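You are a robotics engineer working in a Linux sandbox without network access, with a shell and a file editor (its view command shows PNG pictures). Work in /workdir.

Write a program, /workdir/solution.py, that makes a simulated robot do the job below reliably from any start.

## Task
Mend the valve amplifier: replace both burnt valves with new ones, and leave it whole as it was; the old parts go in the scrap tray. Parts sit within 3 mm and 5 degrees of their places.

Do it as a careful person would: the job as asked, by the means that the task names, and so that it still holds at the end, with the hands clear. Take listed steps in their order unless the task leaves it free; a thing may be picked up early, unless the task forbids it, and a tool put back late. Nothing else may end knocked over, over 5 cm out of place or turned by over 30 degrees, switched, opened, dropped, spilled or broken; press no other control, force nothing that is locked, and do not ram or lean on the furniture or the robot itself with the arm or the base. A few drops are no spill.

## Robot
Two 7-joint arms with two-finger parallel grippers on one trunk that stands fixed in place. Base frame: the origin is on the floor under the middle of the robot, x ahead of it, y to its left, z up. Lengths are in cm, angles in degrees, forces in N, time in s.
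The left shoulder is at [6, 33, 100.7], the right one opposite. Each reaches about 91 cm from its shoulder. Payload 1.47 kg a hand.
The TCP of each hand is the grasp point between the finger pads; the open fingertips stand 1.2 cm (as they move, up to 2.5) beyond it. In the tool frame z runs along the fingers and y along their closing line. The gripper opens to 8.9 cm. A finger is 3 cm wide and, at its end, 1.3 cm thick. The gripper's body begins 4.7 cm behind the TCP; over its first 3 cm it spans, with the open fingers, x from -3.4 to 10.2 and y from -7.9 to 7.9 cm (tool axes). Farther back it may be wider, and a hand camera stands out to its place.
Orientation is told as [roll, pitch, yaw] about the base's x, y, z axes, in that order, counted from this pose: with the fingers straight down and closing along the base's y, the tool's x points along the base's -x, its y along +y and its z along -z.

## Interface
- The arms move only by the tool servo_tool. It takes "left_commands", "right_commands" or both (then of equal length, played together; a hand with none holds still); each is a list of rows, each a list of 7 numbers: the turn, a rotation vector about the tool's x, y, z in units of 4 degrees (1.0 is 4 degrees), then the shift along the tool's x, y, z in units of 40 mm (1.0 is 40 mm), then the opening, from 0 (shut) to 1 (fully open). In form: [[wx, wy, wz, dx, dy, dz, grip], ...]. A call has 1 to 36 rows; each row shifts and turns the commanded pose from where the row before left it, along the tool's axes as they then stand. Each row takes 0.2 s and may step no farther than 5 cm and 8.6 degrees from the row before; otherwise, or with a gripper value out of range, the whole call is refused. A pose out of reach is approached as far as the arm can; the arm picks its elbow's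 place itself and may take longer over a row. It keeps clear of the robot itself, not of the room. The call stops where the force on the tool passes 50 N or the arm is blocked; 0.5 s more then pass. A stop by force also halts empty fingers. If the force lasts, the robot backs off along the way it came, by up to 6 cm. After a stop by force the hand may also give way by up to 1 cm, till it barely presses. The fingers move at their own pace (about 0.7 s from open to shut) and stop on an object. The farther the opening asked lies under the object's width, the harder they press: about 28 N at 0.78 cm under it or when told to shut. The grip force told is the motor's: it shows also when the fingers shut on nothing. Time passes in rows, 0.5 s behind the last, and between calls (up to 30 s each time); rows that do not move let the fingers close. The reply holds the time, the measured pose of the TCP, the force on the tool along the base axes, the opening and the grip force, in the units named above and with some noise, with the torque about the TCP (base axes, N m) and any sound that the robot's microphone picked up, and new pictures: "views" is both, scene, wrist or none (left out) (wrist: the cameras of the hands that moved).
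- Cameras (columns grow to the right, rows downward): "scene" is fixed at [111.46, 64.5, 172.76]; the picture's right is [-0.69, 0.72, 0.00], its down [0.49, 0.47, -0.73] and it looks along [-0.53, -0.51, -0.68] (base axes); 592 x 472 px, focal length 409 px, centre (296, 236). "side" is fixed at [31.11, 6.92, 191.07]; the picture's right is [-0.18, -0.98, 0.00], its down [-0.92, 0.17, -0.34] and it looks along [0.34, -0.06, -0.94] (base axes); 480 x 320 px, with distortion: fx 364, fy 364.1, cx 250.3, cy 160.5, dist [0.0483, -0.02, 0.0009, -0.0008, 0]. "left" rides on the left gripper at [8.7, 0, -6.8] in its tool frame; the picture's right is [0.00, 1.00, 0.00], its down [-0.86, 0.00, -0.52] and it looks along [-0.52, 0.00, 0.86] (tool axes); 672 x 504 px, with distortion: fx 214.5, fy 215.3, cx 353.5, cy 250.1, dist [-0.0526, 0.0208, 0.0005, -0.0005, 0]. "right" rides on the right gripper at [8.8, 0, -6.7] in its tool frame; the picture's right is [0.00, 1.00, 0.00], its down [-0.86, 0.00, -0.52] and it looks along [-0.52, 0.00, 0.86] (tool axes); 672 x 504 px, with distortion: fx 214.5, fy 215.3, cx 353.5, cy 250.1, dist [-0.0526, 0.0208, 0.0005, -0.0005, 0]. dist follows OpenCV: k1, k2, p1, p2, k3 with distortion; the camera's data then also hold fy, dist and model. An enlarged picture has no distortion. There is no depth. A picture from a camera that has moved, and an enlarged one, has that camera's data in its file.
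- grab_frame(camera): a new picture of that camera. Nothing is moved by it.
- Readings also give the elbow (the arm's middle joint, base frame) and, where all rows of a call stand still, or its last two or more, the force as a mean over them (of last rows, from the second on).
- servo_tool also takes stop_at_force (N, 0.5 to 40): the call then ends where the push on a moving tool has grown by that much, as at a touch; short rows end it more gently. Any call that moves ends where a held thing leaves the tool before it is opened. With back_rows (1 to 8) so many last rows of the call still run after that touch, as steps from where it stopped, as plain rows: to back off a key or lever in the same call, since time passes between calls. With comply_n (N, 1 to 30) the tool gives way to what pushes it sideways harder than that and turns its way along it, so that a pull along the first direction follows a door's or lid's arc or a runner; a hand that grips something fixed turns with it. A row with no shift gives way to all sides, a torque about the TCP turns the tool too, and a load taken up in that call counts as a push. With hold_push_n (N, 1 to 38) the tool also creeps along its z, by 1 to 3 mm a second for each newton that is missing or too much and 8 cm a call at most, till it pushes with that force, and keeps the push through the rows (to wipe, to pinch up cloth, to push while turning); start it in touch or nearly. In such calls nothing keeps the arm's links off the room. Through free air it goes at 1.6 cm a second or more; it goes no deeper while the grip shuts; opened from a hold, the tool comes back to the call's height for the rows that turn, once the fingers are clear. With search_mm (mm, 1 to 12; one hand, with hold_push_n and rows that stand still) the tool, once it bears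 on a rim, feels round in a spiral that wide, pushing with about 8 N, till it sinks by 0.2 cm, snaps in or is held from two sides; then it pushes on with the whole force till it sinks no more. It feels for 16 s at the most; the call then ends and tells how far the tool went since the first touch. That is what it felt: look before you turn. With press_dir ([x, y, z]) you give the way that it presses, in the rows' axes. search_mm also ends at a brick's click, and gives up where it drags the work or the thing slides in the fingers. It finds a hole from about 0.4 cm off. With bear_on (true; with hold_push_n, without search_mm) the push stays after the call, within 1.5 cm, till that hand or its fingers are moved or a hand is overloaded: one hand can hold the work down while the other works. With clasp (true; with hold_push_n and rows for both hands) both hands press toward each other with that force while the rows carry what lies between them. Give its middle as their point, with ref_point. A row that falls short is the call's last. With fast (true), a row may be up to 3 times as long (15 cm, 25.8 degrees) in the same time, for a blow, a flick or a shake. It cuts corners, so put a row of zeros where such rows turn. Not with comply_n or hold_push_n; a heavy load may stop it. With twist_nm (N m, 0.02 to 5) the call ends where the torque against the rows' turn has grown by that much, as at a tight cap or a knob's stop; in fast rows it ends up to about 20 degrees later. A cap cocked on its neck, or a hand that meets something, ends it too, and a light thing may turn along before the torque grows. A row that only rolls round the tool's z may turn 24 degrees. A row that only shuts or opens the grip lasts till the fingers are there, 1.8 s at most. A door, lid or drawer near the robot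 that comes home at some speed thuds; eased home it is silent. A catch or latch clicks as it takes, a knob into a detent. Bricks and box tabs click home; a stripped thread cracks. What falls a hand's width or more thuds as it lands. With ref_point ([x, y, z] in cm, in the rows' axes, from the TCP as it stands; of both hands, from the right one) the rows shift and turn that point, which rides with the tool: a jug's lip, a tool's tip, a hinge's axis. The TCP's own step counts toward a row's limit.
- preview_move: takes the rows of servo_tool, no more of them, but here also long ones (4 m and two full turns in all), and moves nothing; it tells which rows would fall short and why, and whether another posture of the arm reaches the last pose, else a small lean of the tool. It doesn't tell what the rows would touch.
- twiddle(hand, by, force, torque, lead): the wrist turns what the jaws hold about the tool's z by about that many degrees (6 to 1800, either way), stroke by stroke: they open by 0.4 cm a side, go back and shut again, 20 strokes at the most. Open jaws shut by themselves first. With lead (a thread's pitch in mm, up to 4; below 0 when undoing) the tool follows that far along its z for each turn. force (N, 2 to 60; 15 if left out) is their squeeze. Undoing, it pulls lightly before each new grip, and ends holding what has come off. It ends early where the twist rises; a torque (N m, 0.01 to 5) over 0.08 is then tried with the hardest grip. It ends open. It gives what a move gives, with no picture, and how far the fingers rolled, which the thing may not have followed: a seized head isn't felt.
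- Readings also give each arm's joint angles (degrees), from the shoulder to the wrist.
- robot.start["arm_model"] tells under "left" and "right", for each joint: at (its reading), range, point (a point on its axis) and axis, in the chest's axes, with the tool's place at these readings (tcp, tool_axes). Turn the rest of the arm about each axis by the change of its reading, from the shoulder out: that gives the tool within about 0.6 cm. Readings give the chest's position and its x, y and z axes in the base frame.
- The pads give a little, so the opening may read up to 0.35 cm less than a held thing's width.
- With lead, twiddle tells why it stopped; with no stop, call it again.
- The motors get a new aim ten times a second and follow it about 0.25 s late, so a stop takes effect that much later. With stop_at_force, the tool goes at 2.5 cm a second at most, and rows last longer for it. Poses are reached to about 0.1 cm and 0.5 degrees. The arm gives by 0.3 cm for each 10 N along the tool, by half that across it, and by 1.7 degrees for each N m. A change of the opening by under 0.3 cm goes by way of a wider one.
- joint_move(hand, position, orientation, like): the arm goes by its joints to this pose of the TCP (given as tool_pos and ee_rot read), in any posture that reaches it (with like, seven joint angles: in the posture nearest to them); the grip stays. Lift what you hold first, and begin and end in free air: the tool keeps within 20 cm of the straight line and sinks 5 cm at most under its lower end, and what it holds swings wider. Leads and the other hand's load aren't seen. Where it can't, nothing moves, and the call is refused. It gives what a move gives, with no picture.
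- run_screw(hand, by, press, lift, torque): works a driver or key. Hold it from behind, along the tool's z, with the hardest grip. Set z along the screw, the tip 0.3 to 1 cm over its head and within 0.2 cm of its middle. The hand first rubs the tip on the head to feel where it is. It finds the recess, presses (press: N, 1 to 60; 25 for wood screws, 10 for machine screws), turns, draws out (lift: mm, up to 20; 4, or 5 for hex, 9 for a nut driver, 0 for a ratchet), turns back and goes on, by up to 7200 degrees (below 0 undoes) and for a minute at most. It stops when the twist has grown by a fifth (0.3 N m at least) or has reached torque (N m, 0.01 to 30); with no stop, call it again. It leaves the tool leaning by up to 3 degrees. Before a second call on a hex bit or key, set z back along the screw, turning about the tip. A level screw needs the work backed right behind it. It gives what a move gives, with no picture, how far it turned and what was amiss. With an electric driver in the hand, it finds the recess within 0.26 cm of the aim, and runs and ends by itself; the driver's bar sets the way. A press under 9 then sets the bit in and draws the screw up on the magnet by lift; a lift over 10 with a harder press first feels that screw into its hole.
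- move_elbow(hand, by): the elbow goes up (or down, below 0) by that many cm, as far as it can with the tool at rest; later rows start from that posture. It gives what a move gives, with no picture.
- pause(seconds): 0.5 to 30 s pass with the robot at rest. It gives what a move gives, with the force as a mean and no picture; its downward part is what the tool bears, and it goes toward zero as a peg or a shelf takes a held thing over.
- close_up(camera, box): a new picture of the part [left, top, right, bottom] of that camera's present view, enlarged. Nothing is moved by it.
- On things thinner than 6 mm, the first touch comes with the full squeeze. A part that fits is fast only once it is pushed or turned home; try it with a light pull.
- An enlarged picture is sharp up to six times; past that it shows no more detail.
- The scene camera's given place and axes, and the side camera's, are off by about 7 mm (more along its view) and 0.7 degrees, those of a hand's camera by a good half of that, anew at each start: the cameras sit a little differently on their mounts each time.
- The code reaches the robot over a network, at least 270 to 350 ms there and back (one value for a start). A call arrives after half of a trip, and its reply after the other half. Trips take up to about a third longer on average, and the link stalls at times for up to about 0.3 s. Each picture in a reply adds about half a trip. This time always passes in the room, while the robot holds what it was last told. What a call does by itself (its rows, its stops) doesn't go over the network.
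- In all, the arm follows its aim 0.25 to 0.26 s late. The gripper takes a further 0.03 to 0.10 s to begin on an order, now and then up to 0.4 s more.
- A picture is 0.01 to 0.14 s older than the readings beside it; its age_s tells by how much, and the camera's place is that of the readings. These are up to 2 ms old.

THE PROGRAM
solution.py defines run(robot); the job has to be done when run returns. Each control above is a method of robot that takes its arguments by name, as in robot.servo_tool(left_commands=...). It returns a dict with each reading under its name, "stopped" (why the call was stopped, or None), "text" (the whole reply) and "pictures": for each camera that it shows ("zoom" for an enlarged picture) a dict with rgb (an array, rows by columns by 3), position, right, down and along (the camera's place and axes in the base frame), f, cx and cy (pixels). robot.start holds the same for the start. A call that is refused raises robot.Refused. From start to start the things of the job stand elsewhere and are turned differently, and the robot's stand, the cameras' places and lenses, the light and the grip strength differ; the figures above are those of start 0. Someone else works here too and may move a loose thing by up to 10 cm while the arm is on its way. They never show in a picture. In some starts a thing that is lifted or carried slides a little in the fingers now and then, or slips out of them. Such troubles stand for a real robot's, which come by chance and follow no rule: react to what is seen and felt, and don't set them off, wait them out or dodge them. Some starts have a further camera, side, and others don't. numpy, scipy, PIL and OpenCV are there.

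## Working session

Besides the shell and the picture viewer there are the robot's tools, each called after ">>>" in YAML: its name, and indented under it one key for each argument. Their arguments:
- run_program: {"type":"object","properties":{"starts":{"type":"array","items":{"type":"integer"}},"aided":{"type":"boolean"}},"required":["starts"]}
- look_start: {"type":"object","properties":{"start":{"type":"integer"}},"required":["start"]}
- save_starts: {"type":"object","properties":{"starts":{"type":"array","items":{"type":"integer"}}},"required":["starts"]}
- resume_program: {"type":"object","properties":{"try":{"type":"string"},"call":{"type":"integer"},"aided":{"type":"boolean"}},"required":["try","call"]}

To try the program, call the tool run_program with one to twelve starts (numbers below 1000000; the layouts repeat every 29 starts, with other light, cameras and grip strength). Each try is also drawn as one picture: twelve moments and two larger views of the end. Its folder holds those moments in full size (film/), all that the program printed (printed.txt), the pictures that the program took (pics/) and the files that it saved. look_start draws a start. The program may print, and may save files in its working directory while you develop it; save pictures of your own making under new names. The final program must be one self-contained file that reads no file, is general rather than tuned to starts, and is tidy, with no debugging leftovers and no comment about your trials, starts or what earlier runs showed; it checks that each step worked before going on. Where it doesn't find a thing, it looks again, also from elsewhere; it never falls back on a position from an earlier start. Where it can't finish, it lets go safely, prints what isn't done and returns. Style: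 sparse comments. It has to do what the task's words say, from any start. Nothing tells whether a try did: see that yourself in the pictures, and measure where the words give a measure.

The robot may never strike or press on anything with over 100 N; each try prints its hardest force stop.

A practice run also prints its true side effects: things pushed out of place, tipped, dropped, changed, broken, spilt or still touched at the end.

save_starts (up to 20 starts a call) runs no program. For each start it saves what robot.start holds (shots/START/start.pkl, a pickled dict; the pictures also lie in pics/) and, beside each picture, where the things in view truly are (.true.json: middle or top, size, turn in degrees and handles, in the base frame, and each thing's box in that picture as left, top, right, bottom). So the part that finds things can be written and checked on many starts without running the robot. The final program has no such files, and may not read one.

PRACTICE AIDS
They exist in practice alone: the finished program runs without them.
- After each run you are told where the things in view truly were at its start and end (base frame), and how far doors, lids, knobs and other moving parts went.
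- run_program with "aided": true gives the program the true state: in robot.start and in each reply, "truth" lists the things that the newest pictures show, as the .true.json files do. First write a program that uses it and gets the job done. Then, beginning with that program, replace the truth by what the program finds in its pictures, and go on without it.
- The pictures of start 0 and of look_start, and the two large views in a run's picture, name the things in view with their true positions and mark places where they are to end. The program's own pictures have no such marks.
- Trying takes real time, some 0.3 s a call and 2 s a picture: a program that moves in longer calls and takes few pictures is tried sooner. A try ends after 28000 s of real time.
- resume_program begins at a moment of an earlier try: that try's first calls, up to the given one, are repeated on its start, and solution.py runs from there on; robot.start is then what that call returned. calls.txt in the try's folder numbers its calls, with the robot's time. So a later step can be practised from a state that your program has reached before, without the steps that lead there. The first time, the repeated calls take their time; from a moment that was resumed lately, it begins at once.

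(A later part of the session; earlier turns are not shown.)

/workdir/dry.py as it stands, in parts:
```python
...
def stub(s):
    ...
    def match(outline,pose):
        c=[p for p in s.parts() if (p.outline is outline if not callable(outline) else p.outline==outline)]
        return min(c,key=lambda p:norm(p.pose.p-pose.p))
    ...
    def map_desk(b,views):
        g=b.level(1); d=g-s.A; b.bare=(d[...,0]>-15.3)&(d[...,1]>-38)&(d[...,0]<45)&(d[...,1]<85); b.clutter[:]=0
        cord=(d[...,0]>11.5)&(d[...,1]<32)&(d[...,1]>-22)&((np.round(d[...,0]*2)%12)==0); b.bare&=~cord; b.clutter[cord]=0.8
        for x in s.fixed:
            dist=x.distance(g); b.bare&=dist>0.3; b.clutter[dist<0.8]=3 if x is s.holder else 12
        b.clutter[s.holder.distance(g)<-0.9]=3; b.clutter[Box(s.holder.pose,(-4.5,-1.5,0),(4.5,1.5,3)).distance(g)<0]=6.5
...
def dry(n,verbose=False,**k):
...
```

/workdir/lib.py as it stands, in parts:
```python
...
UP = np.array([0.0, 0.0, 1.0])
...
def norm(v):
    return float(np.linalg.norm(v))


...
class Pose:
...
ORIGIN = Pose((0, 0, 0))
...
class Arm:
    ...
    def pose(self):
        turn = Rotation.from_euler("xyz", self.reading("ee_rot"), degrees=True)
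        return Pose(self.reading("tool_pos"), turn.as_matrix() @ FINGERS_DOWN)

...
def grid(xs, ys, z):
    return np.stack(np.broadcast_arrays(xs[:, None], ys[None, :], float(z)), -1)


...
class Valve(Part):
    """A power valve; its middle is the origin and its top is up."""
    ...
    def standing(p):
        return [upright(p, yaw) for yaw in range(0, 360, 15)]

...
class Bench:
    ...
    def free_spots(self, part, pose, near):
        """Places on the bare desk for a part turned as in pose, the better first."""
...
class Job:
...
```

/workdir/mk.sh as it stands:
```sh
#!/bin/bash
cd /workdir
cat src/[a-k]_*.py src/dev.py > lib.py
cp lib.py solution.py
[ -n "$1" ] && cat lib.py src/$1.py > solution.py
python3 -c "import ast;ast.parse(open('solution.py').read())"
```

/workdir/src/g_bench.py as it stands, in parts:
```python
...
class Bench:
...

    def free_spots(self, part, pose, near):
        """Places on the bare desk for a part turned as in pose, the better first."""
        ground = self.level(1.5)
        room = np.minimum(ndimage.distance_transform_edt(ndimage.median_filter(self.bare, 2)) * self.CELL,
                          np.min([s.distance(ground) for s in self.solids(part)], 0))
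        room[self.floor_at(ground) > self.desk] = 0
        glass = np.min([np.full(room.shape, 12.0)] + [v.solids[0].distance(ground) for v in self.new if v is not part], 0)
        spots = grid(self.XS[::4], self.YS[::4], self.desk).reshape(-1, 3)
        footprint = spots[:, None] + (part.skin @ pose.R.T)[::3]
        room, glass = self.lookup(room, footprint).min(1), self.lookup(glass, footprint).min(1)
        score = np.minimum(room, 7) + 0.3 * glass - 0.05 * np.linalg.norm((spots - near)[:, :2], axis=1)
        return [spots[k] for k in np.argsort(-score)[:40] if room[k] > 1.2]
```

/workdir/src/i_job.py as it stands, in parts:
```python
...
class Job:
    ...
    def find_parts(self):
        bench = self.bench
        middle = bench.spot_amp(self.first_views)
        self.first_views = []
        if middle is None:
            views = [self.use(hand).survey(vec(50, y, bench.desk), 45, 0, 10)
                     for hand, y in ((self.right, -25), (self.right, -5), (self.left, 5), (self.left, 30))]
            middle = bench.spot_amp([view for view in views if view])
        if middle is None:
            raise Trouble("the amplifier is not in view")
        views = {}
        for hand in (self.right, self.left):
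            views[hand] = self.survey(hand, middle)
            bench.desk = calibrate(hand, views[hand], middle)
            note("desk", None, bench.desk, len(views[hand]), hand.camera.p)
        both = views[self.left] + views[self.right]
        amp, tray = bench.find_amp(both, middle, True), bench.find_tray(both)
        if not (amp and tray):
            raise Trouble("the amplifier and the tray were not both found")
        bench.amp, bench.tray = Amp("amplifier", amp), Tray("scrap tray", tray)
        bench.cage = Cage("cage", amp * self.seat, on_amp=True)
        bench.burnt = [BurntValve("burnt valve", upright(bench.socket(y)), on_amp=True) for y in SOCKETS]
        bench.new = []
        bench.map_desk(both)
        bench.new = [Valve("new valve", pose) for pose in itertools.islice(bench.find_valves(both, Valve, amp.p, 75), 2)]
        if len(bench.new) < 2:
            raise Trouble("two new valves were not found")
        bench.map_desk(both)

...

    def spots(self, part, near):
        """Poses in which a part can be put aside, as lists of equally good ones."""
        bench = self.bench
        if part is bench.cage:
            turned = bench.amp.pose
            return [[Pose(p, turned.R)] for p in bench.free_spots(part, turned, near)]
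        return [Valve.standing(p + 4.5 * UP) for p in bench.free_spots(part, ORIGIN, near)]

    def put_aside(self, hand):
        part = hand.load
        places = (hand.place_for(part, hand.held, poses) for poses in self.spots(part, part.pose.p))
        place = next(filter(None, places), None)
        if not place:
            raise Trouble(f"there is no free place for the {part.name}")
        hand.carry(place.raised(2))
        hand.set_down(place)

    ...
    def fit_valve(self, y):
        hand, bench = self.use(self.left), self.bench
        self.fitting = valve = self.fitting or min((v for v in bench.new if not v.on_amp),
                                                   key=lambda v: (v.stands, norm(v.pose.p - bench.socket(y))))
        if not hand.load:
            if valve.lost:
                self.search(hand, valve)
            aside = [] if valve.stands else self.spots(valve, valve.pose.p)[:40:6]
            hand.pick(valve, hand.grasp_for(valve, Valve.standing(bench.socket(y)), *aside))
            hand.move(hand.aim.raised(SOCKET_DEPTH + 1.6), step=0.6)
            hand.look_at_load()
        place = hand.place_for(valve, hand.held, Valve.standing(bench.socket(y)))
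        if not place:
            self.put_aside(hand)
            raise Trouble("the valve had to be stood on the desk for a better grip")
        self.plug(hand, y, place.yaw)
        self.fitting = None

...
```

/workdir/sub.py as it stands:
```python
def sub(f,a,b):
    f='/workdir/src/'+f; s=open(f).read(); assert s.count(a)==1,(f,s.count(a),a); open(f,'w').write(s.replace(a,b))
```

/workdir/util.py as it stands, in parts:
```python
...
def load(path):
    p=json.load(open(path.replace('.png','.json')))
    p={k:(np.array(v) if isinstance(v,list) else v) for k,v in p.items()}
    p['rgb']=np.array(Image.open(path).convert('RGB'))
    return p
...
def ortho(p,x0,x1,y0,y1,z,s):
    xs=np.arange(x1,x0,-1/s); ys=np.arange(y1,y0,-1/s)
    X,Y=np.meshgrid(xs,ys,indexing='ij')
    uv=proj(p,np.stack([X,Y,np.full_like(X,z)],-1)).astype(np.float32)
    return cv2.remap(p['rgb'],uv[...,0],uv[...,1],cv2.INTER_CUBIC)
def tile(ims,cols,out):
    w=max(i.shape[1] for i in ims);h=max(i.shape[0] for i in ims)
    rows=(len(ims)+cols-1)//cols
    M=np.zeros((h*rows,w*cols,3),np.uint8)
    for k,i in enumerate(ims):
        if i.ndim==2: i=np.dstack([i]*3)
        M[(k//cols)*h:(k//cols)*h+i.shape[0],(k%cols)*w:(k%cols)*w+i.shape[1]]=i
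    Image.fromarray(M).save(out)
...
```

```bash
cd /workdir && cat src/c_view.py src/d_cal.py src/e_fit.py; cat rp.py lg.sh util.py dl.py; ls runs
```

```text
# ---------------------------------------------------------------- pictures

class View:
    """A picture with its camera; for a hand's camera also the hand as it stood."""

    def __init__(self, pic, arm=None):
        self.rgb = np.asarray(pic["rgb"])[..., :3]
        self.size = self.rgb.shape[1::-1]
        self.focal = vec(pic["f"], pic.get("fy", pic["f"]))
        self.centre = vec(pic["cx"], pic["cy"]) - 0.5
        self.dist = np.array(pic.get("dist", np.zeros(5)), float)
        axes = np.column_stack([pic["right"], pic["down"], pic["along"]])
        self.pose = Pose(pic["position"], Rotation.from_matrix(axes).as_matrix())
        self.free = np.ones(self.rgb.shape[:2], np.uint8)
        self.tool, self.fields = None, {}
        if arm:
            self.tool, self.pose = arm.pose, arm.pose * arm.camera
            hand = self.cover([Box(self.tool, *b) for b in finger_boxes(arm.width) + [PALM, KNUCKLES]])
            self.free = 1 - cv2.dilate(hand, np.ones((2 * int(self.focal[0] / 70) + 1,) * 2))

    @cached_property
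    def tints(self):
        """Saturation toward red, and hue from red (0) to yellow (1)."""
        r, g, b = np.moveaxis(cv2.GaussianBlur(self.rgb.astype(np.float32), (0, 0), 0.7), -1, 0)
        return (r - b) / (r + 8), (g - b) / (np.abs(r - b) + 8)

    @cached_property
    def wood_tint(self):
        sat, hue = self.tints
        likely = (sat > 0.55) & (hue > 0.25) & (hue < 0.5) & (self.rgb[..., 0] > 60) & (self.rgb[..., 0] < 240)
        if likely.sum() < 500:
            return 0.8, 0.37, 180.0
        return np.median(sat[likely]), np.median(hue[likely]), np.median(self.rgb[likely, 0])

    @cached_property
    def wood(self):
        """Where the bare desk shows, from 0 to 1."""
        (sat, hue), (sat0, hue0, _) = self.tints, self.wood_tint
        red = cv2.GaussianBlur(self.rgb[..., 0], (0, 0), 0.7)
        around = cv2.morphologyEx(red, cv2.MORPH_CLOSE, np.ones((int(self.focal[0] / 20),) * 2))
        glare = np.clip((red - 235.0) / 12, 0, 1)
        warm = (sat > (0.72 - 0.5 * glare) * sat0) & (hue > hue0 - 0.12) & (hue < hue0 + 0.1 + 0.4 * glare)
        return (warm & (red > 0.7 * around)).astype(np.float32)

    @cached_property
    def odd(self):
        """Where something small is darker or greyer than what is around it, from 0 to 1."""
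        image = cv2.GaussianBlur(self.rgb.astype(np.float32), (0, 0), 0.7)
        kernel = np.ones((int(self.focal[0] / 6),) * 2)
        drops = [1 - layer / cv2.morphologyEx(layer, cv2.MORPH_CLOSE, kernel)
                 for layer in (image[..., 0] + 10, np.maximum(image[..., 0] - image[..., 2], 0) + 15)]
        return np.clip((np.maximum(*drops) - 0.25) / 0.35, 0, 1)

    @cached_property
    def red(self):
        sat, hue = self.tints
        return ((sat > 0.45) & (hue < 0.19)).astype(np.float32)

    def project(self, pts):
        c = (np.asarray(pts, float) - self.pose.p) @ self.pose.R
        depth = np.maximum(c[..., 2], 0.3)
        x, y = c[..., 0] / depth, c[..., 1] / depth
        if self.dist.any():
            k1, k2, p1, p2, k3 = self.dist
            r2 = np.minimum(x * x + y * y, 5)
            g = 1 + r2 * (k1 + r2 * (k2 + r2 * k3))
            x, y = x * g + 2 * p1 * x * y + p2 * (r2 + 2 * x * x), y * g + 2 * p2 * x * y + p1 * (r2 + 2 * y * y)
        return np.stack([x, y], -1) * self.focal + self.centre

    def cover(self, solids):
        """Mask of the pixels that the solids cover."""
        mask = np.zeros(self.rgb.shape[:2], np.uint8)
        for solid in solids:
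            corners = solid.corners()
            pts = np.concatenate([corners + t * (c - corners) for c in corners for t in (0.2, 0.5)] + [corners])
            pts = pts[(pts - self.pose.p) @ self.pose.axis > 0.5]
            if len(pts) > 2:
                hull = cv2.convexHull(np.clip(self.project(pts), -2e4, 2e4).round().astype(np.int32))
                cv2.fillConvexPoly(mask, hull, 1)
        return mask

    def sample(self, image, pts):
        return pick(image, self.project(pts))

    def without(self, solids):
        """The same picture, with what the solids cover left out."""
        view = copy.copy(self)
        view.free, view.fields = self.free * (1 - cv2.dilate(self.cover(solids), np.ones((5, 5)))), {}
        return view

    def showing(self, solids):
        """The same picture, with what the solids cover taken as in front of the hand."""
        view = copy.copy(self)
        view.free, view.fields = self.free | cv2.dilate(self.cover(solids), np.ones((5, 5))), {}
        return view

    def edges(self, blur):
        """Edge directions (as doubled angles, of length up to 1), spread over blur pixels; and the map's scale."""
        octave = max(0, round(2 * np.log2(blur)))
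        if octave not in self.fields:
            size = tuple(int(n / max(1, 2 ** (octave / 2 - 1))) for n in self.size)
            scale = vec(*size) / self.size
            image = cv2.resize(np.sqrt(self.rgb + np.float32(4)), size, interpolation=cv2.INTER_AREA)
            image = cv2.GaussianBlur(image, (0, 0), 0.8)
            slope = cv2.Sobel(image, -1, 1, 0, scale=1 / 8) + 1j * cv2.Sobel(image, -1, 0, 1, scale=1 / 8)
            doubled = (slope ** 2).sum(-1)
            power, across = np.abs(doubled) + 1e-6, np.exp(0.5j * np.angle(doubled))
            level, here = np.log(power), np.moveaxis(np.indices(size[::-1])[::-1], 0, -1)
            ahead, behind = (pick(level, here + k * np.dstack([across.real, across.imag])) for k in (1, -1))
            ridge = np.clip(1 - np.abs(ahead - behind) / np.maximum(4 * level - 2 * ahead - 2 * behind, 1e-6), 0, 1)
            field = doubled * ridge / (power + 0.1) * cv2.resize(self.free, size, interpolation=cv2.INTER_NEAREST)
            sigma = 2 ** (octave / 2) * scale[0]
            field = cv2.GaussianBlur(np.dstack([field.real, field.imag]).astype(np.float32), (0, 0), sigma) * sigma * 2.7
            self.fields[octave] = field / (1 + (field ** 2).sum(-1, keepdims=True) ** 2) ** 0.25, scale
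        return self.fields[octave]

    def response(self, dashes, blur):
        """How well short line pieces lie on edges, from -1 to 1 each; blur is in cm."""
        depth = np.median((dashes[..., 0, :] - self.pose.p) @ self.pose.axis)
        field, scale = self.edges(blur * self.focal[0] / max(depth, 5))
        uv = self.project(dashes)
        dx, dy = np.moveaxis(uv[..., 1, :] - uv[..., 0, :], -1, 0)
        found = pick(field, (uv[..., 0, :] + 0.5) * scale - 0.5)
        return (found[..., 0] * (dy * dy - dx * dx) - found[..., 1] * 2 * dx * dy) / (dx * dx + dy * dy + 1e-12)


def pick(image, uv):
    """Values of an image at pixel positions of any shape; zero outside."""
    flat = np.asarray(uv, np.float32).reshape(-1, 2)
    padded = np.pad(flat, ((0, -len(flat) % 1024), (0, 0))).reshape(-1, 1024, 2)
    values = cv2.remap(image, padded, None, cv2.INTER_LINEAR).reshape(-1, *image.shape[2:])
    return values[:len(flat)].reshape(np.shape(uv)[:-1] + image.shape[2:])


def grid(xs, ys, z):
    return np.stack(np.broadcast_arrays(xs[:, None], ys[None, :], float(z)), -1)


def gather(views, name, pts):
    """A colour class at points in each view; NaN where a view doesn't see the point."""
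    layers = []
    for view in views:
        uv, ray = view.project(pts), pts - view.pose.p
        seen = (pick(view.free, uv) > 0) & (ray @ view.pose.axis > 5) & (-ray[..., 2] > 0.45 * np.linalg.norm(ray, axis=-1))
        layers.append(np.where(seen, pick(getattr(view, name), uv), np.nan))
    return np.array(layers)


def mean_seen(layers, unseen=0.0):
    count = np.isfinite(layers).sum(0)
    return np.where(count > 0, np.nansum(layers, 0) / np.maximum(count, 1), unseen).astype(np.float32)


def best_block(inside, xs, ys, size, band=3.0):
    """The middle of the block of this size that is best filled and best set off, and how well it is."""
    cell = xs[1] - xs[0]
    inner, outer = (ndimage.uniform_filter(inside, [round((s + 2 * b) / cell) for s in size], mode="nearest")
                    for b in (0, band))
    share = size[0] * size[1] / ((size[0] + 2 * band) * (size[1] + 2 * band))
    score = inner - (outer - share * inner) / (1 - share)
    i, j = np.unravel_index(score.argmax(), score.shape)
    return vec(xs[i], ys[j], 0), float(score[i, j])


def grain(view, pts):
    """The wood grain at points of the desk, and where it is seen well."""
    sat, hue = view.tints
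    wood = ((sat > 0.45) & (hue > 0.22) & (hue < 0.52)).astype(np.uint8) * view.free
    level = np.log(view.sample(view.rgb.astype(np.float32).sum(-1), pts) + 10)
    fine = cv2.GaussianBlur(level, (0, 0), 0.8) - cv2.GaussianBlur(level, (0, 0), 3)
    ray = pts - view.pose.p
    steep = np.linalg.norm(ray, axis=-1) < 1.6 * np.abs(ray[..., 2])
    good = cv2.erode(((view.sample(wood, pts) > 0) & (np.abs(fine) < 0.08) & steep).astype(np.uint8), np.ones((9, 9)))
    return fine * good, good


def patch_shift(patch, area):
    """Where a patch lies in an area, from its middle, with a weight matrix; None if that is unclear."""
    fit = cv2.matchTemplate(area, patch, cv2.TM_CCOEFF_NORMED)
    i, j = np.unravel_index(fit.argmax(), fit.shape)
    if fit[i, j] < 0.6 or min(i, j) == 0 or max(i, j) == len(fit) - 1:
        return None
    f = fit[i - 1:i + 2, j - 1:j + 2].astype(float)
    slope = vec(f[2, 1] - f[0, 1], f[1, 2] - f[1, 0]) / 2
    twist = (f[2, 0] + f[0, 2] - f[2, 2] - f[0, 0]) / 4
    bend = np.array([[2 * f[1, 1] - f[2, 1] - f[0, 1], twist], [twist, 2 * f[1, 1] - f[1, 2] - f[1, 0]]])
    if np.linalg.eigvalsh(bend)[0] < 0.01:
        return None
    return vec(i, j) - len(fit) // 2 + np.linalg.solve(bend, slope), np.linalg.cholesky(bend).T


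def calibrate(arm, views, centre):
    """Correct the camera's mounting till the desk's grain agrees in all views; gives the desk's height."""
    cell, half, height = 0.125, 16, centre[2]
    xs, ys = centre[0] + np.arange(-18, 30, cell), centre[1] + np.arange(-40, 76, cell)
    for reach in (15, 4):
        maps, m, matches = [grain(v, grid(xs, ys, height)) for v in views], half + reach, []
        for (a, (fine_a, good_a)), (b, (fine_b, good_b)) in itertools.combinations(enumerate(maps), 2):
            both = cv2.blur((good_a * good_b).astype(np.float32), (2 * half + 1,) * 2)
            for i, j in itertools.product(range(m, len(xs) - m, 24), range(m, len(ys) - m, 24)):
                found = both[i, j] > 0.8 and patch_shift(fine_a[i - half:i + half + 1, j - half:j + half + 1],
                                                         fine_b[i - m:i + m + 1, j - m:j + m + 1])
                if found:
                    p = vec(xs[i], ys[j], height)
                    rays = [views[a].pose.inv()(p), views[b].pose.inv()(p + cell * vec(*found[0], 0))]
                    matches.append(((a, b), rays, found[1]))
        if len(matches) < 60:
            raise Trouble("too little of the desk is in view to check the camera")
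        pairs, rays, weights = map(np.array, zip(*matches))
        eyes, turns = np.array([v.pose.p for v in views])[pairs], np.array([v.pose.R for v in views])[pairs]

        def mismatch(x):
            eye, way = eyes + turns @ x[:3], np.einsum("nkij,nkj->nki", turns, rays @ spin(x[3:6] / 40).T)
            hit = eye + way * (height + x[6] - eye[..., 2:]) / way[..., 2:]
            return np.r_[np.einsum("nij,nj->ni", weights, (hit[:, 0] - hit[:, 1])[:, :2]).ravel() / 0.02, x / 0.4]

        x = np.zeros(7)
        for scale in (8, 1):
            x = least_squares(mismatch, x, loss="cauchy", f_scale=scale).x
        arm.camera, height = arm.camera * Pose(x[:3], spin(x[3:6] / 40)), height + x[6]
        for view in views:
            view.pose = view.tool * arm.camera
    return height


# ---------------------------------------------------------------- fitting outlines

def line(a, b, step=0.6):
    """A straight edge as short dashes."""
    a, b = vec(*a), vec(*b)
    n = max(2, round(norm(b - a) / step))
    pts = a + np.outer((np.arange(n) + 0.5) / n, b - a)
    return np.stack([pts, pts + 0.1 * unit(b - a)], 1)


def rectangle(x0, x1, y0, y1, z, step=0.6, trim=0.0):
    return np.concatenate([line((x, y0 + trim, z), (x, y1 - trim, z), step) for x in (x0, x1)]
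                          + [line((x0 + trim, y, z), (x1 - trim, y, z), step) for y in (y0, y1)])


def arc(radius, z, n=24, middle=0.0, half=np.pi):
    a = middle + half * ((2 * np.arange(n)[:, None] + 1) / n - 1) + vec(-0.0, 0.04)
    return np.stack([radius * np.cos(a), radius * np.sin(a), np.full_like(a, z)], -1)


def mirrored(*parts):
    """The parts with their mirror images in x and y."""
    dashes = np.concatenate(parts)
    return np.concatenate([dashes * vec(sx, sy, 1) for sx in (1, -1) for sy in (1, -1)])


def dashes_of(outline, pose, view):
    return outline(pose.inv()(view.pose.p)) if callable(outline) else outline


def quality(views, outline, pose, blur=0.08):
    """The share of an outline's visible part that lies on edges; it drops where little is visible."""
    dashes = [pose(dashes_of(outline, pose, v)) for v in views]
    hits = sum(v.response(d, blur).sum() for v, d in zip(views, dashes))
    seen = sum(int(v.sample(v.free, d[:, 0]).sum()) for v, d in zip(views, dashes))
    return float(hits / max(seen, 0.4 * sum(map(len, dashes))))


def fit(views, outline, pose, spread, fine=0.04):
    """The pose at which an outline best lies on the views' edges, and its quality.

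    spread bounds the search: shifts along and turns about the pose's own axes."""
    rng = np.random.default_rng(0)
    size = np.linalg.norm(dashes_of(outline, pose, views[0])[:, 0].std(0))
    units = vec(1, 1, 1, *[1 / size] * 3)
    span = np.r_[spread[:3], np.radians(spread[3:])] / units
    blur = float(np.clip(span.max() / 5, 2 * fine, 0.9))
    x = rng.uniform(-1, 1, (int(np.clip(np.prod(np.maximum(2.5 * span / blur, 1)), 300, 12000)), 6)) * span
    x[0], best = 0, pose
    for blur in np.r_[np.geomspace(blur, fine, int(2.5 * np.log2(blur / fine)) + 3), fine, fine]:
        moves, score = x * units, -0.01 * ((x / np.maximum(span, 1e-6)) ** 2).sum(1)
        turns = (Rotation.from_matrix(pose.R) * Rotation.from_rotvec(moves[:, 3:])).as_matrix()
        places = pose(moves[:, :3])
        for view in views:
            dashes = dashes_of(outline, best, view)
            for k in range(0, len(x), 1000):
                placed = dashes.reshape(-1, 3) @ turns[k:k + 1000].transpose(0, 2, 1) + places[k:k + 1000, None]
                score[k:k + 1000] += view.response(placed.reshape(-1, *dashes.shape), blur).mean(1) / len(views)
        order = np.argsort(-score)[:30]
        best, kept = Pose(places[order[0]], turns[order[0]]), x[order]
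        a, b, c = kept[rng.integers(30, size=(3, 300))]
        x = a + 0.5 * (b - c) * (rng.random((300, 1)) < 0.5) + 0.8 * blur * rng.normal(size=(300, 6)) * rng.random((300, 1))
        x = np.clip(np.vstack([kept, x]), -span, span)
    return best, quality(views, outline, best, 2 * fine)
"""Offline replay of a recorded run through the present code."""
import lib, pickle, glob, os, util, sys, time
from lib import *
from PIL import Image
class End(BaseException): pass
class Replay:
    class Refused(Exception): pass
    def __init__(s,path,until=None):
        d=pickle.load(open(path+'/replay.pkl','rb')); s.start=d['start']; s.replies=d['replies']; s.k=0; s.until=until or len(s.replies)
        files=[f for f in sorted(glob.glob(path+'/pics/*.png'),key=lambda f:int(os.path.basename(f).split('_')[0])) if not os.path.basename(f).startswith('000_')]
        s.file={}
        for i,(n,k,r) in enumerate(s.replies):
            if r.get('pictures'): s.file[i]=files.pop(0)
    def reply(s,i):
        n,k,r=s.replies[i]; r=dict(r)
        if i in s.file: r['pictures']={c:dict(p,rgb=np.array(Image.open(s.file[i]).convert('RGB'))) for c,p in r['pictures'].items()}
        return r
    def __getattr__(s,name):
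        def f(**k):
            if s.k>=s.until or s.replies[s.k][0]!=name: raise End(f'call {s.k+1}: {name}')
            s.k+=1; return s.reply(s.k-1)
        return f
def replay(path,until=None):
    lib._S['path']='/tmp/replay.log'; lib._S['n']=0
    rb=Replay(path,until); job=Job(rb)
    try: job.run()
    except End as e: print('ended at',e)
    return job
def drawmap(b,extra=()):
    im=np.dstack([b.clutter*20,b.bare*120,b.clutter*0]).astype(np.uint8)
    for part in b.parts():
        i=np.round((part.pose(part.skin)[:,:2]-(b.XS[0],b.YS[0]))/.5).astype(int); im[i[:,0],i[:,1],2]=255
    for p in extra:
        i=np.round((p[:2]-(b.XS[0],b.YS[0]))/.5).astype(int); im[i[0],i[1]]=255
    return im[::-1,::-1].repeat(3,0).repeat(3,1)
#!/bin/bash
# usage: lg.sh run from-pattern count
grep -v -e candidate -e ' pic ' runs/$1/log.txt | grep -m1 -A${3:-40} -e "$2" | sed -e 's/  */ /g' -e 's/true yaw/ty/' | cut -c1-190
import numpy as np, cv2, json, pickle, glob
from PIL import Image
def load(path):
    p=json.load(open(path.replace('.png','.json')))
    p={k:(np.array(v) if isinstance(v,list) else v) for k,v in p.items()}
    p['rgb']=np.array(Image.open(path).convert('RGB'))
    return p
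def proj(p,X):
    X=np.asarray(X,float)-p['position']
    z=X@np.asarray(p['along']); x=X@np.asarray(p['right'])/z; y=X@np.asarray(p['down'])/z
    if 'dist' in p:
        k1,k2,p1,p2,k3=p['dist']; r2=x*x+y*y; g=1+k1*r2+k2*r2*r2+k3*r2**3
        x,y=x*g+2*p1*x*y+p2*(r2+2*x*x), y*g+p1*(r2+2*y*y)+2*p2*x*y
    return np.stack([p['cx']+p['f']*x,p['cy']+p.get('fy',p['f'])*y],-1)
def ortho(p,x0,x1,y0,y1,z,s):
    xs=np.arange(x1,x0,-1/s); ys=np.arange(y1,y0,-1/s)
    X,Y=np.meshgrid(xs,ys,indexing='ij')
    uv=proj(p,np.stack([X,Y,np.full_like(X,z)],-1)).astype(np.float32)
    return cv2.remap(p['rgb'],uv[...,0],uv[...,1],cv2.INTER_CUBIC)
def tile(ims,cols,out):
    w=max(i.shape[1] for i in ims);h=max(i.shape[0] for i in ims)
    rows=(len(ims)+cols-1)//cols
    M=np.zeros((h*rows,w*cols,3),np.uint8)
    for k,i in enumerate(ims):
        if i.ndim==2: i=np.dstack([i]*3)
        M[(k//cols)*h:(k//cols)*h+i.shape[0],(k%cols)*w:(k%cols)*w+i.shape[1]]=i
    Image.fromarray(M).save(out)
def truth(s):
    th={}
    for f in glob.glob(f'shots/{s}/pics/*.true.json'):
        for t in json.load(open(f))['things']:
            if 'centre' in t and 'size' in t: th[(t['name'],tuple(t['centre']))]=t
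    return [th[k] for k in sorted(th)]
from scipy.spatial.transform import Rotation as Rot
R0=np.diag([-1.,1,-1])
def rot(e): return Rot.from_euler('xyz',e,degrees=True).as_matrix()@R0
np.set_printoptions(precision=2,suppress=True,linewidth=160)
def ray(p,uv):
    uv=np.asarray(uv,float); sh=uv.shape[:-1]
    K=np.array([[p['f'],0,p['cx']],[0,p.get('fy',p['f']),p['cy']],[0,0,1.]])
    n=cv2.undistortPoints(uv.reshape(-1,1,2),K,np.array(p.get('dist',[0,0,0,0,0]),float)).reshape(-1,2)
    d=n[:,:1]*p['right']+n[:,1:]*p['down']+p['along']
    return d.reshape(*sh,3)
def onz(p,uv,z):
    d=ray(p,uv); return p['position']+d*((z-p['position'][2])/d[...,2:])
from lib import *
import pickle, util, time, glob, os
class Rb: pass
def loadrun(path):
    d=pickle.load(open(path+'/data.pkl','rb'))
    rb=Rb(); rb.start=d['start']; rd=dict(rb.start)
    arms={s:Arm(rb,s,rd) for s in ('left','right')}
    def mk(tag):
        for t,side,pic,r,tr in d['views']:
            if t==tag:
                rd.update(r); v=View(pic,arms[side]); v.truth=tr; v.tag=tag; return v
    d['mk']=mk; d['arms']=arms; d['tags']=[v[0] for v in d['views']]
    return d
def draw(view,polys,scale=1,img=None,col=(0,255,0)):
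    im=cv2.resize(view.rgb,None,fx=scale,fy=scale,interpolation=cv2.INTER_CUBIC) if img is None else img
    for p in polys:
        uv=(view.project(p)+0.5)*scale-0.5
        cv2.polylines(im,[np.round(np.clip(uv,-1e4,1e4)*16).astype(np.int32)],False,col,1,cv2.LINE_AA,4)
    return im
def boxlines(b):
    c=b.corners(); return [np.linspace(c[i],c[j],8) for i in range(8) for j in range(i) if (i^j) in (1,2,4)]
def bright(im,g=0.55): return (255*(im/255.)**g).astype(np.uint8)
def calibrated(path,tags):
    d=loadrun(path); L=d['arms']['left']
    f=path+'/cal.pkl'
    if os.path.exists(f): p,R,z=pickle.load(open(f,'rb')); L.camera=Pose(p,R)
    else:
        z=calibrate(L,[d['mk'](t) for t in tags if t in d['tags']],d['A']); pickle.dump((L.camera.p,L.camera.R,z),open(f,'wb'))
    d['z']=z; return d
SV=['L1','L2','L2b','L3','L4','L4b','L5']
def rayof(v,uv):
    n=cv2.undistortPoints(np.array([[uv]],float),np.array([[v.focal[0],0,v.centre[0]],[0,v.focal[1],v.centre[1]],[0,0,1]]),v.dist).ravel()
    return unit(v.pose.R@np.r_[n,1])
def tri(*obs):
    M=np.zeros((3,3));b=np.zeros(3)
    for v,uv in obs:
        r=rayof(v,uv); Q=np.eye(3)-np.outer(r,r); M+=Q; b+=Q@v.pose.p
    p=np.linalg.solve(M,b); return p
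def onz(v,uv,z):
    r=rayof(v,uv); return v.pose.p+r*(z-v.pose.p[2])/r[2]
def show(view,dashes,scale=1,img=None,col=(0,255,0),g=0.7):
    im=cv2.resize(bright(view.rgb,g),None,fx=scale,fy=scale,interpolation=cv2.INTER_CUBIC) if img is None else img
    for p in (view.project(dashes[:,0])+0.5)*scale-0.5:
        if np.abs(p).max()<5000: cv2.circle(im,tuple(np.round(p*16).astype(int)),20,col,-1,cv2.LINE_AA,4)
    return im
003_start0
004_start0
005_start0
006_start0
007_start0
008_start0
009_start0
010_start17
010_start3
010_start6
010_start7
011_start0
011_start1
011_start23
011_start7
012_start7
013_start3
014_start3
015_start3
016_start3
017_start0
017_start1
017_start3
```

View /workdir/start0/pics/000_scene.png

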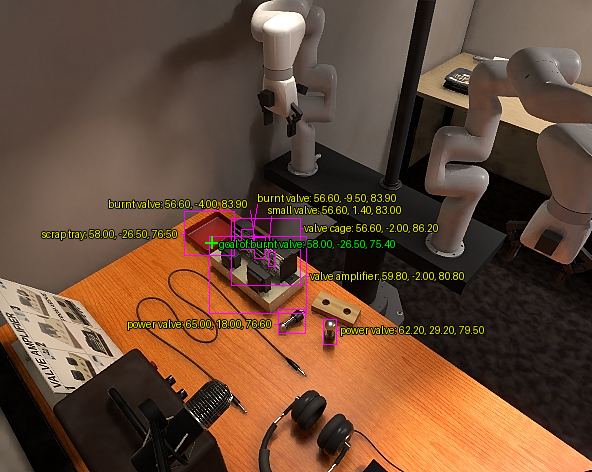

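```bash
cd /workdir && ls runs/017_start0 runs/017_start0/pics | head -80; cat runs/017_start0/printed.txt | head -20; cat summ.txt | head -60
```

```text
runs/017_start0:
calls.txt
film
film.png
log.txt
pics
printed.txt
replay.pkl
solution.py

runs/017_start0/pics:
000_left.json
000_left.png
000_right.json
000_right.png
000_scene.json
000_scene.png
000_side.json
000_side.png
005_right.json
005_right.png
011_right.json
011_right.png
017_right.json
017_right.png
023_right.json
023_right.png
030_left.json
030_left.png
034_left.json
034_left.png
038_left.json
038_left.png
041_left.json
041_left.png
045_left.json
045_left.png
049_left.json
049_left.png
054_zoom.json
054_zoom.png
058_zoom.json
058_zoom.png
070_zoom.json
070_zoom.png
077_zoom.json
077_zoom.png
084_zoom.json
084_zoom.png
088_zoom.json
088_zoom.png
097_right.json
097_right.png
098_zoom.json
098_zoom.png
105_zoom.json
105_zoom.png
109_zoom.json
109_zoom.png
113_zoom.json
113_zoom.png
122_right.json
122_right.png
123_zoom.json
123_zoom.png
130_zoom.json
130_zoom.png
134_right.json
134_right.png
135_right.json
135_right.png
137_zoom.json
137_zoom.png
138_zoom.json
138_zoom.png
144_zoom.json
144_zoom.png
147_zoom.json
147_zoom.png
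153_zoom.json
The amplifier is mended.
--- 0 ['scene', 'right', 'left', 'side'] [34.68, 60.93, 108.16] [36.36, -14.47, 112.7] [0.0, -0.01, 100.7]
    burnt valve [56.6, -9.5, 83.9] [3.2, 3.2, 9.0] -90.0 0
    burnt valve [56.6, -4.0, 83.9] [3.2, 3.2, 9.0] -90.0 0
    power valve [62.2, 29.2, 79.5] [3.2, 3.2, 9.0] 70.0 0
    power valve [65.0, 18.0, 76.6] [3.2, 3.2, 9.0] 95.0 92
    scrap tray [58.0, -26.5, 76.5] [13.5, 15.0, 3.0] -90.0 0
    small valve [56.6, 1.4, 83.0] [2.1, 2.0, 5.7] -90.0 0
    small valve [56.6, 6.1, 83.0] [2.1, 2.0, 5.7] -90.0 0
    valve amplifier [59.8, -2.0, 80.8] [27.0, 15.0, 11.7] -90.0 0
    valve cage [56.6, -2.0, 86.2] [26.4, 6.8, 11.5] -90.0 0
--- 1 ['scene', 'right', 'left', 'side'] [38.66, 6.27, 113.55] [39.8, -23.63, 106.45] [-0.0, -0.02, 100.71]
    burnt valve [56.6, -19.5, 83.9] [3.2, 3.2, 9.0] -90.0 0
    burnt valve [56.6, -14.0, 83.9] [3.2, 3.2, 9.0] -90.0 0
    power valve [47.1, 15.3, 79.5] [3.2, 3.2, 9.0] -102.0 0
    power valve [60.2, 11.0, 79.5] [3.2, 3.2, 9.0] 161.0 0
    scrap tray [58.0, -36.5, 76.5] [13.5, 15.0, 3.0] -90.0 0
    small valve [56.6, -8.6, 83.0] [2.1, 2.0, 5.7] -90.0 0
    small valve [56.6, -3.9, 83.0] [2.1, 2.0, 5.7] -90.0 0
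    valve amplifier [59.8, -12.0, 80.8] [27.0, 15.0, 11.7] -90.0 0
    valve cage [56.6, -12.0, 86.2] [26.4, 6.8, 11.5] -90.0 0
    valve holder [54.0, 13.0, 76.3] [13.0, 6.0, 2.6] -90.0 0
--- 2 ['scene', 'right', 'left', 'side'] [41.69, 20.09, 106.93] [41.63, -20.19, 106.44] [0.01, -0.0, 100.7]
    burnt valve [56.6, -14.5, 83.9] [3.2, 3.2, 9.0] -90.0 0
    burnt valve [56.6, -9.0, 83.9] [3.2, 3.2, 9.0] -90.0 0
    power valve [53.6, 29.9, 79.5] [3.2, 3.2, 9.0] -26.0 0
    power valve [59.6, 25.1, 79.5] [3.2, 3.2, 9.0] -66.0 0
    scrap tray [58.0, -31.5, 76.5] [13.5, 15.0, 3.0] -90.0 0
    small valve [56.6, -3.6, 83.0] [2.1, 2.0, 5.7] -90.0 0
    small valve [56.6, 1.1, 83.0] [2.1, 2.0, 5.7] -90.0 0
    valve amplifier [59.8, -7.0, 80.8] [27.0, 15.0, 11.7] -90.0 0
    valve cage [56.6, -7.0, 86.2] [26.4, 6.8, 11.5] -90.0 0
    valve holder [54.0, 18.0, 76.3] [13.0, 6.0, 2.6] -90.0 0
--- 3 ['scene', 'right', 'left', 'side'] [43.99, 14.42, 104.77] [41.71, -20.0, 107.34] [-0.02, -0.02, 100.68]
    burnt valve [41.6, -14.5, 83.9] [3.2, 3.2, 9.0] -90.0 0
    burnt valve [41.6, -9.0, 83.9] [3.2, 3.2, 9.0] -90.0 0
    power valve [44.8, 25.9, 79.5] [3.2, 3.2, 9.0] 161.0 0
    power valve [48.0, 15.7, 79.5] [3.2, 3.2, 9.0] 28.0 0
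    scrap tray [43.0, -31.5, 76.5] [13.5, 15.0, 3.0] -90.0 0
    small valve [41.6, -3.6, 83.0] [2.1, 2.0, 5.7] -90.0 0
    small valve [41.6, 1.1, 83.0] [2.1, 2.0, 5.7] -90.0 0
    straight instrument plug [59.0, 23.3, 75.6] [1.3, 1.3, 7.4] 0.0 90
    valve amplifier [44.8, -7.0, 80.8] [27.0, 15.0, 11.7] -90.0 0
    valve cage [41.6, -7.0, 86.2] [26.4, 6.8, 11.5] -90.0 0
    valve holder [39.0, 18.0, 76.3] [13.0, 6.0, 2.6] -90.0 0
--- 4 ['scene', 'right', 'left', 'side'] [42.83, 17.52, 105.13] [41.2, -21.15, 106.41] [0.01, 0.0, 100.7]
    burnt valve [56.6, -9.5, 83.9] [3.2, 3.2, 9.0] -90.0 0
    burnt valve [56.6, -4.0, 83.9] [3.2, 3.2, 9.0] -90.0 0
    power valve [47.0, 2.8, 79.5] [3.2, 3.2, 9.0] -26.0 0
    power valve [66.2, 30.1, 79.5] [3.2, 3.2, 9.0] -147.0 0
    scrap tray [58.0, -26.5, 76.5] [13.5, 15.0, 3.0] -90.0 0
    small valve [56.6, 1.4, 83.0] [2.1, 2.0, 5.7] -90.0 0
    small valve [56.6, 6.1, 83.0] [2.1, 2.0, 5.7] -90.0 0
    straight instrument plug [74.0, 28.3, 75.6] [1.3, 1.3, 7.4] 0.0 90
    valve amplifier [59.8, -2.0, 80.8] [27.0, 15.0, 11.7] -90.0 0
    valve cage [56.6, -2.0, 86.2] [26.4, 6.8, 11.5] -90.0 0
    valve holder [60.6, 22.3, 76.3] [13.0, 6.0, 2.6] -101.0 0
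--- 5 ['scene', 'right', 'left', 'side'] [35.17, 17.19, 110.33] [35.5, -16.52, 109.54] [0.01, -0.02, 100.68]
    burnt valve [51.6, -9.5, 83.9] [3.2, 3.2, 9.0] -90.0 0
    burnt valve [51.6, -4.0, 83.9] [3.2, 3.2, 9.0] -90.0 0
    power valve [43.8, 9.9, 79.5] [3.2, 3.2, 9.0] 64.0 0
```

```bash
cd /workdir && python3 - <<'E'
import json
d=json.load(open('shots/0/pics/000_scene.true.json'))
for t in d['things']: print({k:v for k,v in t.items() if k!='box'})
print([k for k in d])
E
ls v | head -100
```

```text
{'name': 'valve cage', 'centre': [56.6, -2.0, 86.2], 'size': [26.4, 6.8, 11.5], 'yaw': -90.0, 'tilt': 0, 'foot_top_z': [80.5, 92.0]}
{'name': 'small valve', 'centre': [56.6, 6.1, 83.0], 'size': [2.1, 2.0, 5.7], 'yaw': -90.0, 'tilt': 0, 'foot_top_z': [80.1, 85.8]}
{'name': 'small valve', 'centre': [56.6, 1.4, 83.0], 'size': [2.1, 2.0, 5.7], 'yaw': -90.0, 'tilt': 0, 'foot_top_z': [80.1, 85.8]}
{'name': 'power valve', 'centre': [62.2, 29.2, 79.5], 'size': [3.2, 3.2, 9.0], 'yaw': 70.0, 'tilt': 0, 'foot_top_z': [75.0, 84.0]}
{'name': 'power valve', 'centre': [65.0, 18.0, 76.6], 'size': [3.2, 3.2, 9.0], 'yaw': 95.0, 'tilt': 92, 'foot_top_z': [74.5, 78.6]}
{'name': 'burnt valve', 'centre': [56.6, -4.0, 83.9], 'size': [3.2, 3.2, 9.0], 'yaw': -90.0, 'tilt': 0, 'foot_top_z': [79.4, 88.4]}
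{'name': 'burnt valve', 'centre': [56.6, -9.5, 83.9], 'size': [3.2, 3.2, 9.0], 'yaw': -90.0, 'tilt': 0, 'foot_top_z': [79.4, 88.4]}
{'name': 'scrap tray', 'top': [58.0, -26.5, 75.4], 'size': [12.9, 14.4], 'yaw': -90.0}
{'name': 'valve amplifier treble knob', 'centre': [51.5, -8.2, 77.6], 'handles': [[51.3, -8.2, 77.6]], 'moves': 'turns', 'axis': [1.0, 0.0, 0.0], 'pivot': [52.3, -8.2, 77.6], 'now': 150.0, 'shut_open': [0.0, 300.0]}
{'name': 'valve amplifier bass knob', 'centre': [51.5, -4.1, 77.6], 'handles': [[51.3, -4.1, 77.6]], 'moves': 'turns', 'axis': [1.0, 0.0, 0.0], 'pivot': [52.3, -4.1, 77.6], 'now': 150.0, 'shut_open': [0.0, 300.0]}
{'name': 'valve amplifier gain knob', 'centre': [51.5, 0.1, 77.6], 'handles': [[51.3, 0.1, 77.6]], 'moves': 'turns', 'axis': [1.0, 0.0, 0.0], 'pivot': [52.3, 0.1, 77.6], 'now': 150.0, 'shut_open': [0.0, 300.0]}
{'name': 'valve amplifier', 'centre': [59.8, -2.0, 80.8], 'size': [27.0, 15.0, 11.7], 'yaw': -90.0, 'tilt': 0, 'foot_top_z': [75.0, 86.7]}
{'name': 'scrap tray', 'centre': [58.0, -26.5, 76.5], 'size': [13.5, 15.0, 3.0], 'yaw': -90.0, 'tilt': 0, 'foot_top_z': [75.0, 78.0]}
['time_s', 'things']
m1.png
```

```bash
cd /workdir && python3 - <<'E'
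import util,numpy as np
from PIL import Image
p=util.load('start0/pics/000_scene.png')
a=util.ortho(p,80,125,-45,0,78,14)
b=np.array(Image.open('runs/017_start0/pics/023_right.png').convert('RGB'))
util.tile([a,b],2,'v/m1.png')
E
```

```text
(no output)
```

View /workdir/v/m1.png

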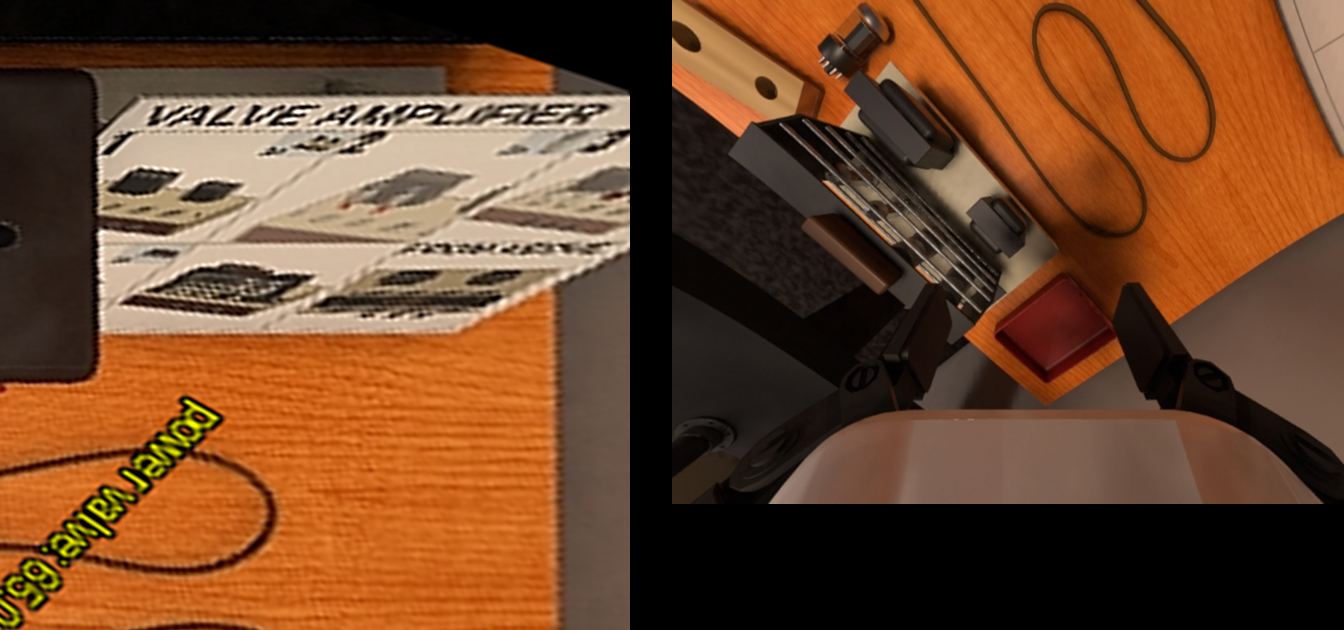

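```bash
cd /workdir && ls pics runs/003_start0/pics runs/004_start0/pics | head -80; cat runs/003_start0/solution.py | tail -40
```

```text
pics:

runs/003_start0/pics:
000_left.json
000_left.png
000_right.json
000_right.png
000_scene.json
000_scene.png
000_side.json
000_side.png
001_zoom.json
001_zoom.png
002_zoom.json
002_zoom.png
003_zoom.json
003_zoom.png
004_zoom.json
004_zoom.png
005_zoom.json
005_zoom.png
006_zoom.json
006_zoom.png
007_zoom.json
007_zoom.png

runs/004_start0/pics:
000_left.json
000_left.png
000_right.json
000_right.png
000_scene.json
000_scene.png
000_side.json
000_side.png
004_left.json
004_left.png
005_zoom.json
005_zoom.png
006_zoom.json
006_zoom.png
009_left.json
009_left.png
010_zoom.json
010_zoom.png
013_left.json
013_left.png
014_zoom.json
014_zoom.png
018_left.json
018_left.png
019_zoom.json
019_zoom.png
020_scene.json
020_scene.png
021_zoom.json
021_zoom.png
031_left.json
031_left.png
039_left.json
039_left.png
041_right.json
041_right.png
042_zoom.json
042_zoom.png
045_right.json
045_right.png
046_zoom.json
046_zoom.png
import numpy as np
def run(robot):
    r=robot.close_up(camera='side',box=[185,0,330,95]); print(r['text']); print({k:v for k,v in r['pictures']['zoom'].items() if k!='rgb'}, r['pictures']['zoom']['rgb'].shape)
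    robot.close_up(camera='side',box=[210,150,320,235])
    robot.close_up(camera='side',box=[140,160,220,220])
    robot.close_up(camera='scene',box=[200,210,320,320])
    robot.close_up(camera='scene',box=[265,280,365,360])
    robot.close_up(camera='right',box=[345,220,495,330])
    robot.close_up(camera='scene',box=[0,270,130,400])
```

View /workdir/runs/003_start0/pics/001_zoom.png

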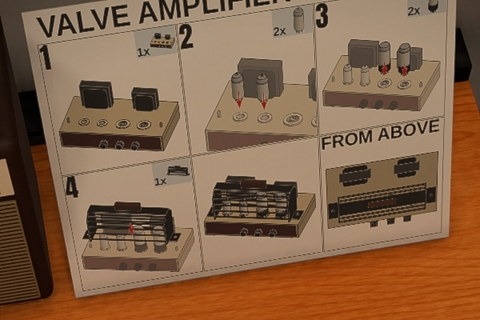

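```bash
cd /workdir && python3 - <<'E'
from sub import sub
s=open('dry.py').read()
s=s.replace("(p.outline is outline if not callable(outline) else p.outline==outline)","(p.outline is outline if not callable(outline) else (callable(p.outline) and p.outline==outline))")
open('dry.py','w').write(s)
E
cat sub.py; cat > /tmp/a.py <<'E'
import sys; sys.path.insert(0,'/workdir')
from dry import *
import rp
from PIL import Image
J={}
_i=Job.__init__
def init(s,r): _i(s,r); J['j']=s
Job.__init__=init
s=dry(0,seed=0)
j=J['j']; b=j.bench
sp=b.free_spots(b.cage,b.amp.pose,b.amp.pose.p)
print(np.array(sp)[:,:2].T)
E
python3 /tmp/a.py
```

```text
def sub(f,a,b):
    f='/workdir/src/'+f; s=open(f).read(); assert s.count(a)==1,(f,s.count(a),a); open(f,'w').write(s.replace(a,b))
0 BAD [59.8 -2. ] calls 40 pics 12 8s  ['taking the cage off: there is no free place for the cage', 'clearing the left hand: there is no free place for the cage'] 
[[ 79.  79.  79.  81.  79.  81.  81.  79.  81.  83.  83.  81.  83.  79.  83.  81.  83.  79.  85.  83.  85.  85.  81.  85.  85.  85.  85.  83.  79.  85.  85.
   81.  83.  85.  87.  87.  87.  83.  87.  87.]
 [ -8.  -6. -10.  -6. -12.  -4.  -8. -14. -10.  -2.  -4. -12.  -6. -16.  -8. -14. -10. -18.  -2. -12.   0.  -4. -16.  -6.   2.  -8.   4. -14. -20. -10.   6.
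  -18. -16. -12.  -2.   0.  -4.   0.   2.  -6.]]
```

```bash
cd /workdir && python3 - <<'E'
from sub import sub
sub('g_bench.py','''    def free_spots(self, part, pose, near):
        """Places on the bare desk for a part turned as in pose, the better first."""''','''    def free_spots(self, part, pose, near, shoulder):
        """Places on the bare desk, at an arm's easy reach, for a part turned as in pose; the better first."""''')
sub('g_bench.py','''        spots = grid(self.XS[::4], self.YS[::4], self.desk).reshape(-1, 3)
''','''        spots = grid(self.XS[::4], self.YS[::4], self.desk).reshape(-1, 3)
        spots = spots[np.abs(np.linalg.norm((spots - shoulder)[:, :2], axis=1) - 46) < 18]
''')
sub('g_bench.py','np.argsort(-score)[:40] if','np.argsort(-score)[:80] if')
sub('i_job.py','''    def spots(self, part, near):''','''    def spots(self, hand, part):''')
sub('i_job.py','''        bench = self.bench
        if part is bench.cage:
            turned = bench.amp.pose
            return [[Pose(p, turned.R)] for p in bench.free_spots(part, turned, near)]
        return [Valve.standing(p + 4.5 * UP) for p in bench.free_spots(part, ORIGIN, near)]''','''        bench, near = self.bench, part.pose.p
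        if part is bench.cage:
            turned = bench.amp.pose
            return [[Pose(p, turned.R)] for p in bench.free_spots(part, turned, near, hand.shoulder)]
        return [Valve.standing(p + 4.5 * UP) for p in bench.free_spots(part, ORIGIN, near, hand.shoulder)]''')
sub('i_job.py','self.spots(part, part.pose.p))','self.spots(hand, part))')
sub('i_job.py','self.spots(valve, valve.pose.p)[:40:6]','self.spots(hand, valve)[::10]')
s=open('dry.py').read()
s=s.replace("((np.round(d[...,0]*2)%12)==0)","((np.round(d[...,0]*2)%12)<2)")
open('dry.py','w').write(s)
E
./mk.sh; (python3 dry.py 'range(0,15)' > /tmp/d1.txt 2>&1 &  python3 dry.py 'range(15,29)' > /tmp/d2.txt 2>&1; wait); cat /tmp/d1.txt /tmp/d2.txt
```

```text
0 OK  [59.8 -2. ] calls 132 pics 50 15s   ['grasp new tilt 92 az -5 lean 15']
1 BAD [ 59.8 -12. ] calls 83 pics 28 13s  ["fitting new valve 1: the new valve can't be grasped where it is"] 
2 OK  [59.8 -7. ] calls 132 pics 50 10s   
3 OK  [44.8 -7. ] calls 132 pics 50 8s   
4 OK  [59.8 -2. ] calls 132 pics 50 8s   
5 OK  [54.8 -2. ] calls 132 pics 50 8s   
6 OK  [49.8 -7. ] calls 131 pics 50 8s   
7 OK  [44.8 -2. ] calls 132 pics 50 8s   
8 OK  [54.8 -2. ] calls 131 pics 50 8s   
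9 OK  [49.8 -7. ] calls 131 pics 50 8s   
10 OK  [54.8 -2. ] calls 130 pics 50 8s   
11 OK  [59.8 -2. ] calls 131 pics 50 8s   
12 OK  [49.8 -7. ] calls 131 pics 50 8s   
13 OK  [64.8 -2. ] calls 133 pics 50 9s   
14 OK  [54.8 -7. ] calls 131 pics 50 8s   
15 OK  [54.8 -2. ] calls 131 pics 50 13s   
16 OK  [54.8 -2. ] calls 131 pics 50 9s   
17 OK  [49.8 -2. ] calls 131 pics 50 8s   
18 OK  [49.8 -7. ] calls 132 pics 50 9s   
19 OK  [49.8 -2. ] calls 132 pics 50 8s {'wall': 0.9}  
20 OK  [64.8 -2. ] calls 132 pics 50 8s   
21 OK  [59.8 -2. ] calls 132 pics 50 8s   
22 BAD [64.8 -7. ] calls 84 pics 28 12s  ["fitting new valve 1: the new valve can't be grasped where it is"] 
23 OK  [39.8 -7. ] calls 131 pics 50 8s   
24 OK  [54.8 -2. ] calls 132 pics 50 9s   ['grasp new tilt 92 az 249 lean 15']
25 OK  [49.8 -7. ] calls 131 pics 50 8s   
26 OK  [54.8 -2. ] calls 131 pics 50 8s   
27 BAD [64.8 -2. ] calls 83 pics 28 6s  ["fitting new valve 1: the new valve can't be grasped where it is"] 
28 BAD [ 54.8 -12. ] calls 84 pics 28 20s  ["fitting new valve 1: the new valve can't be grasped where it is"] 
```

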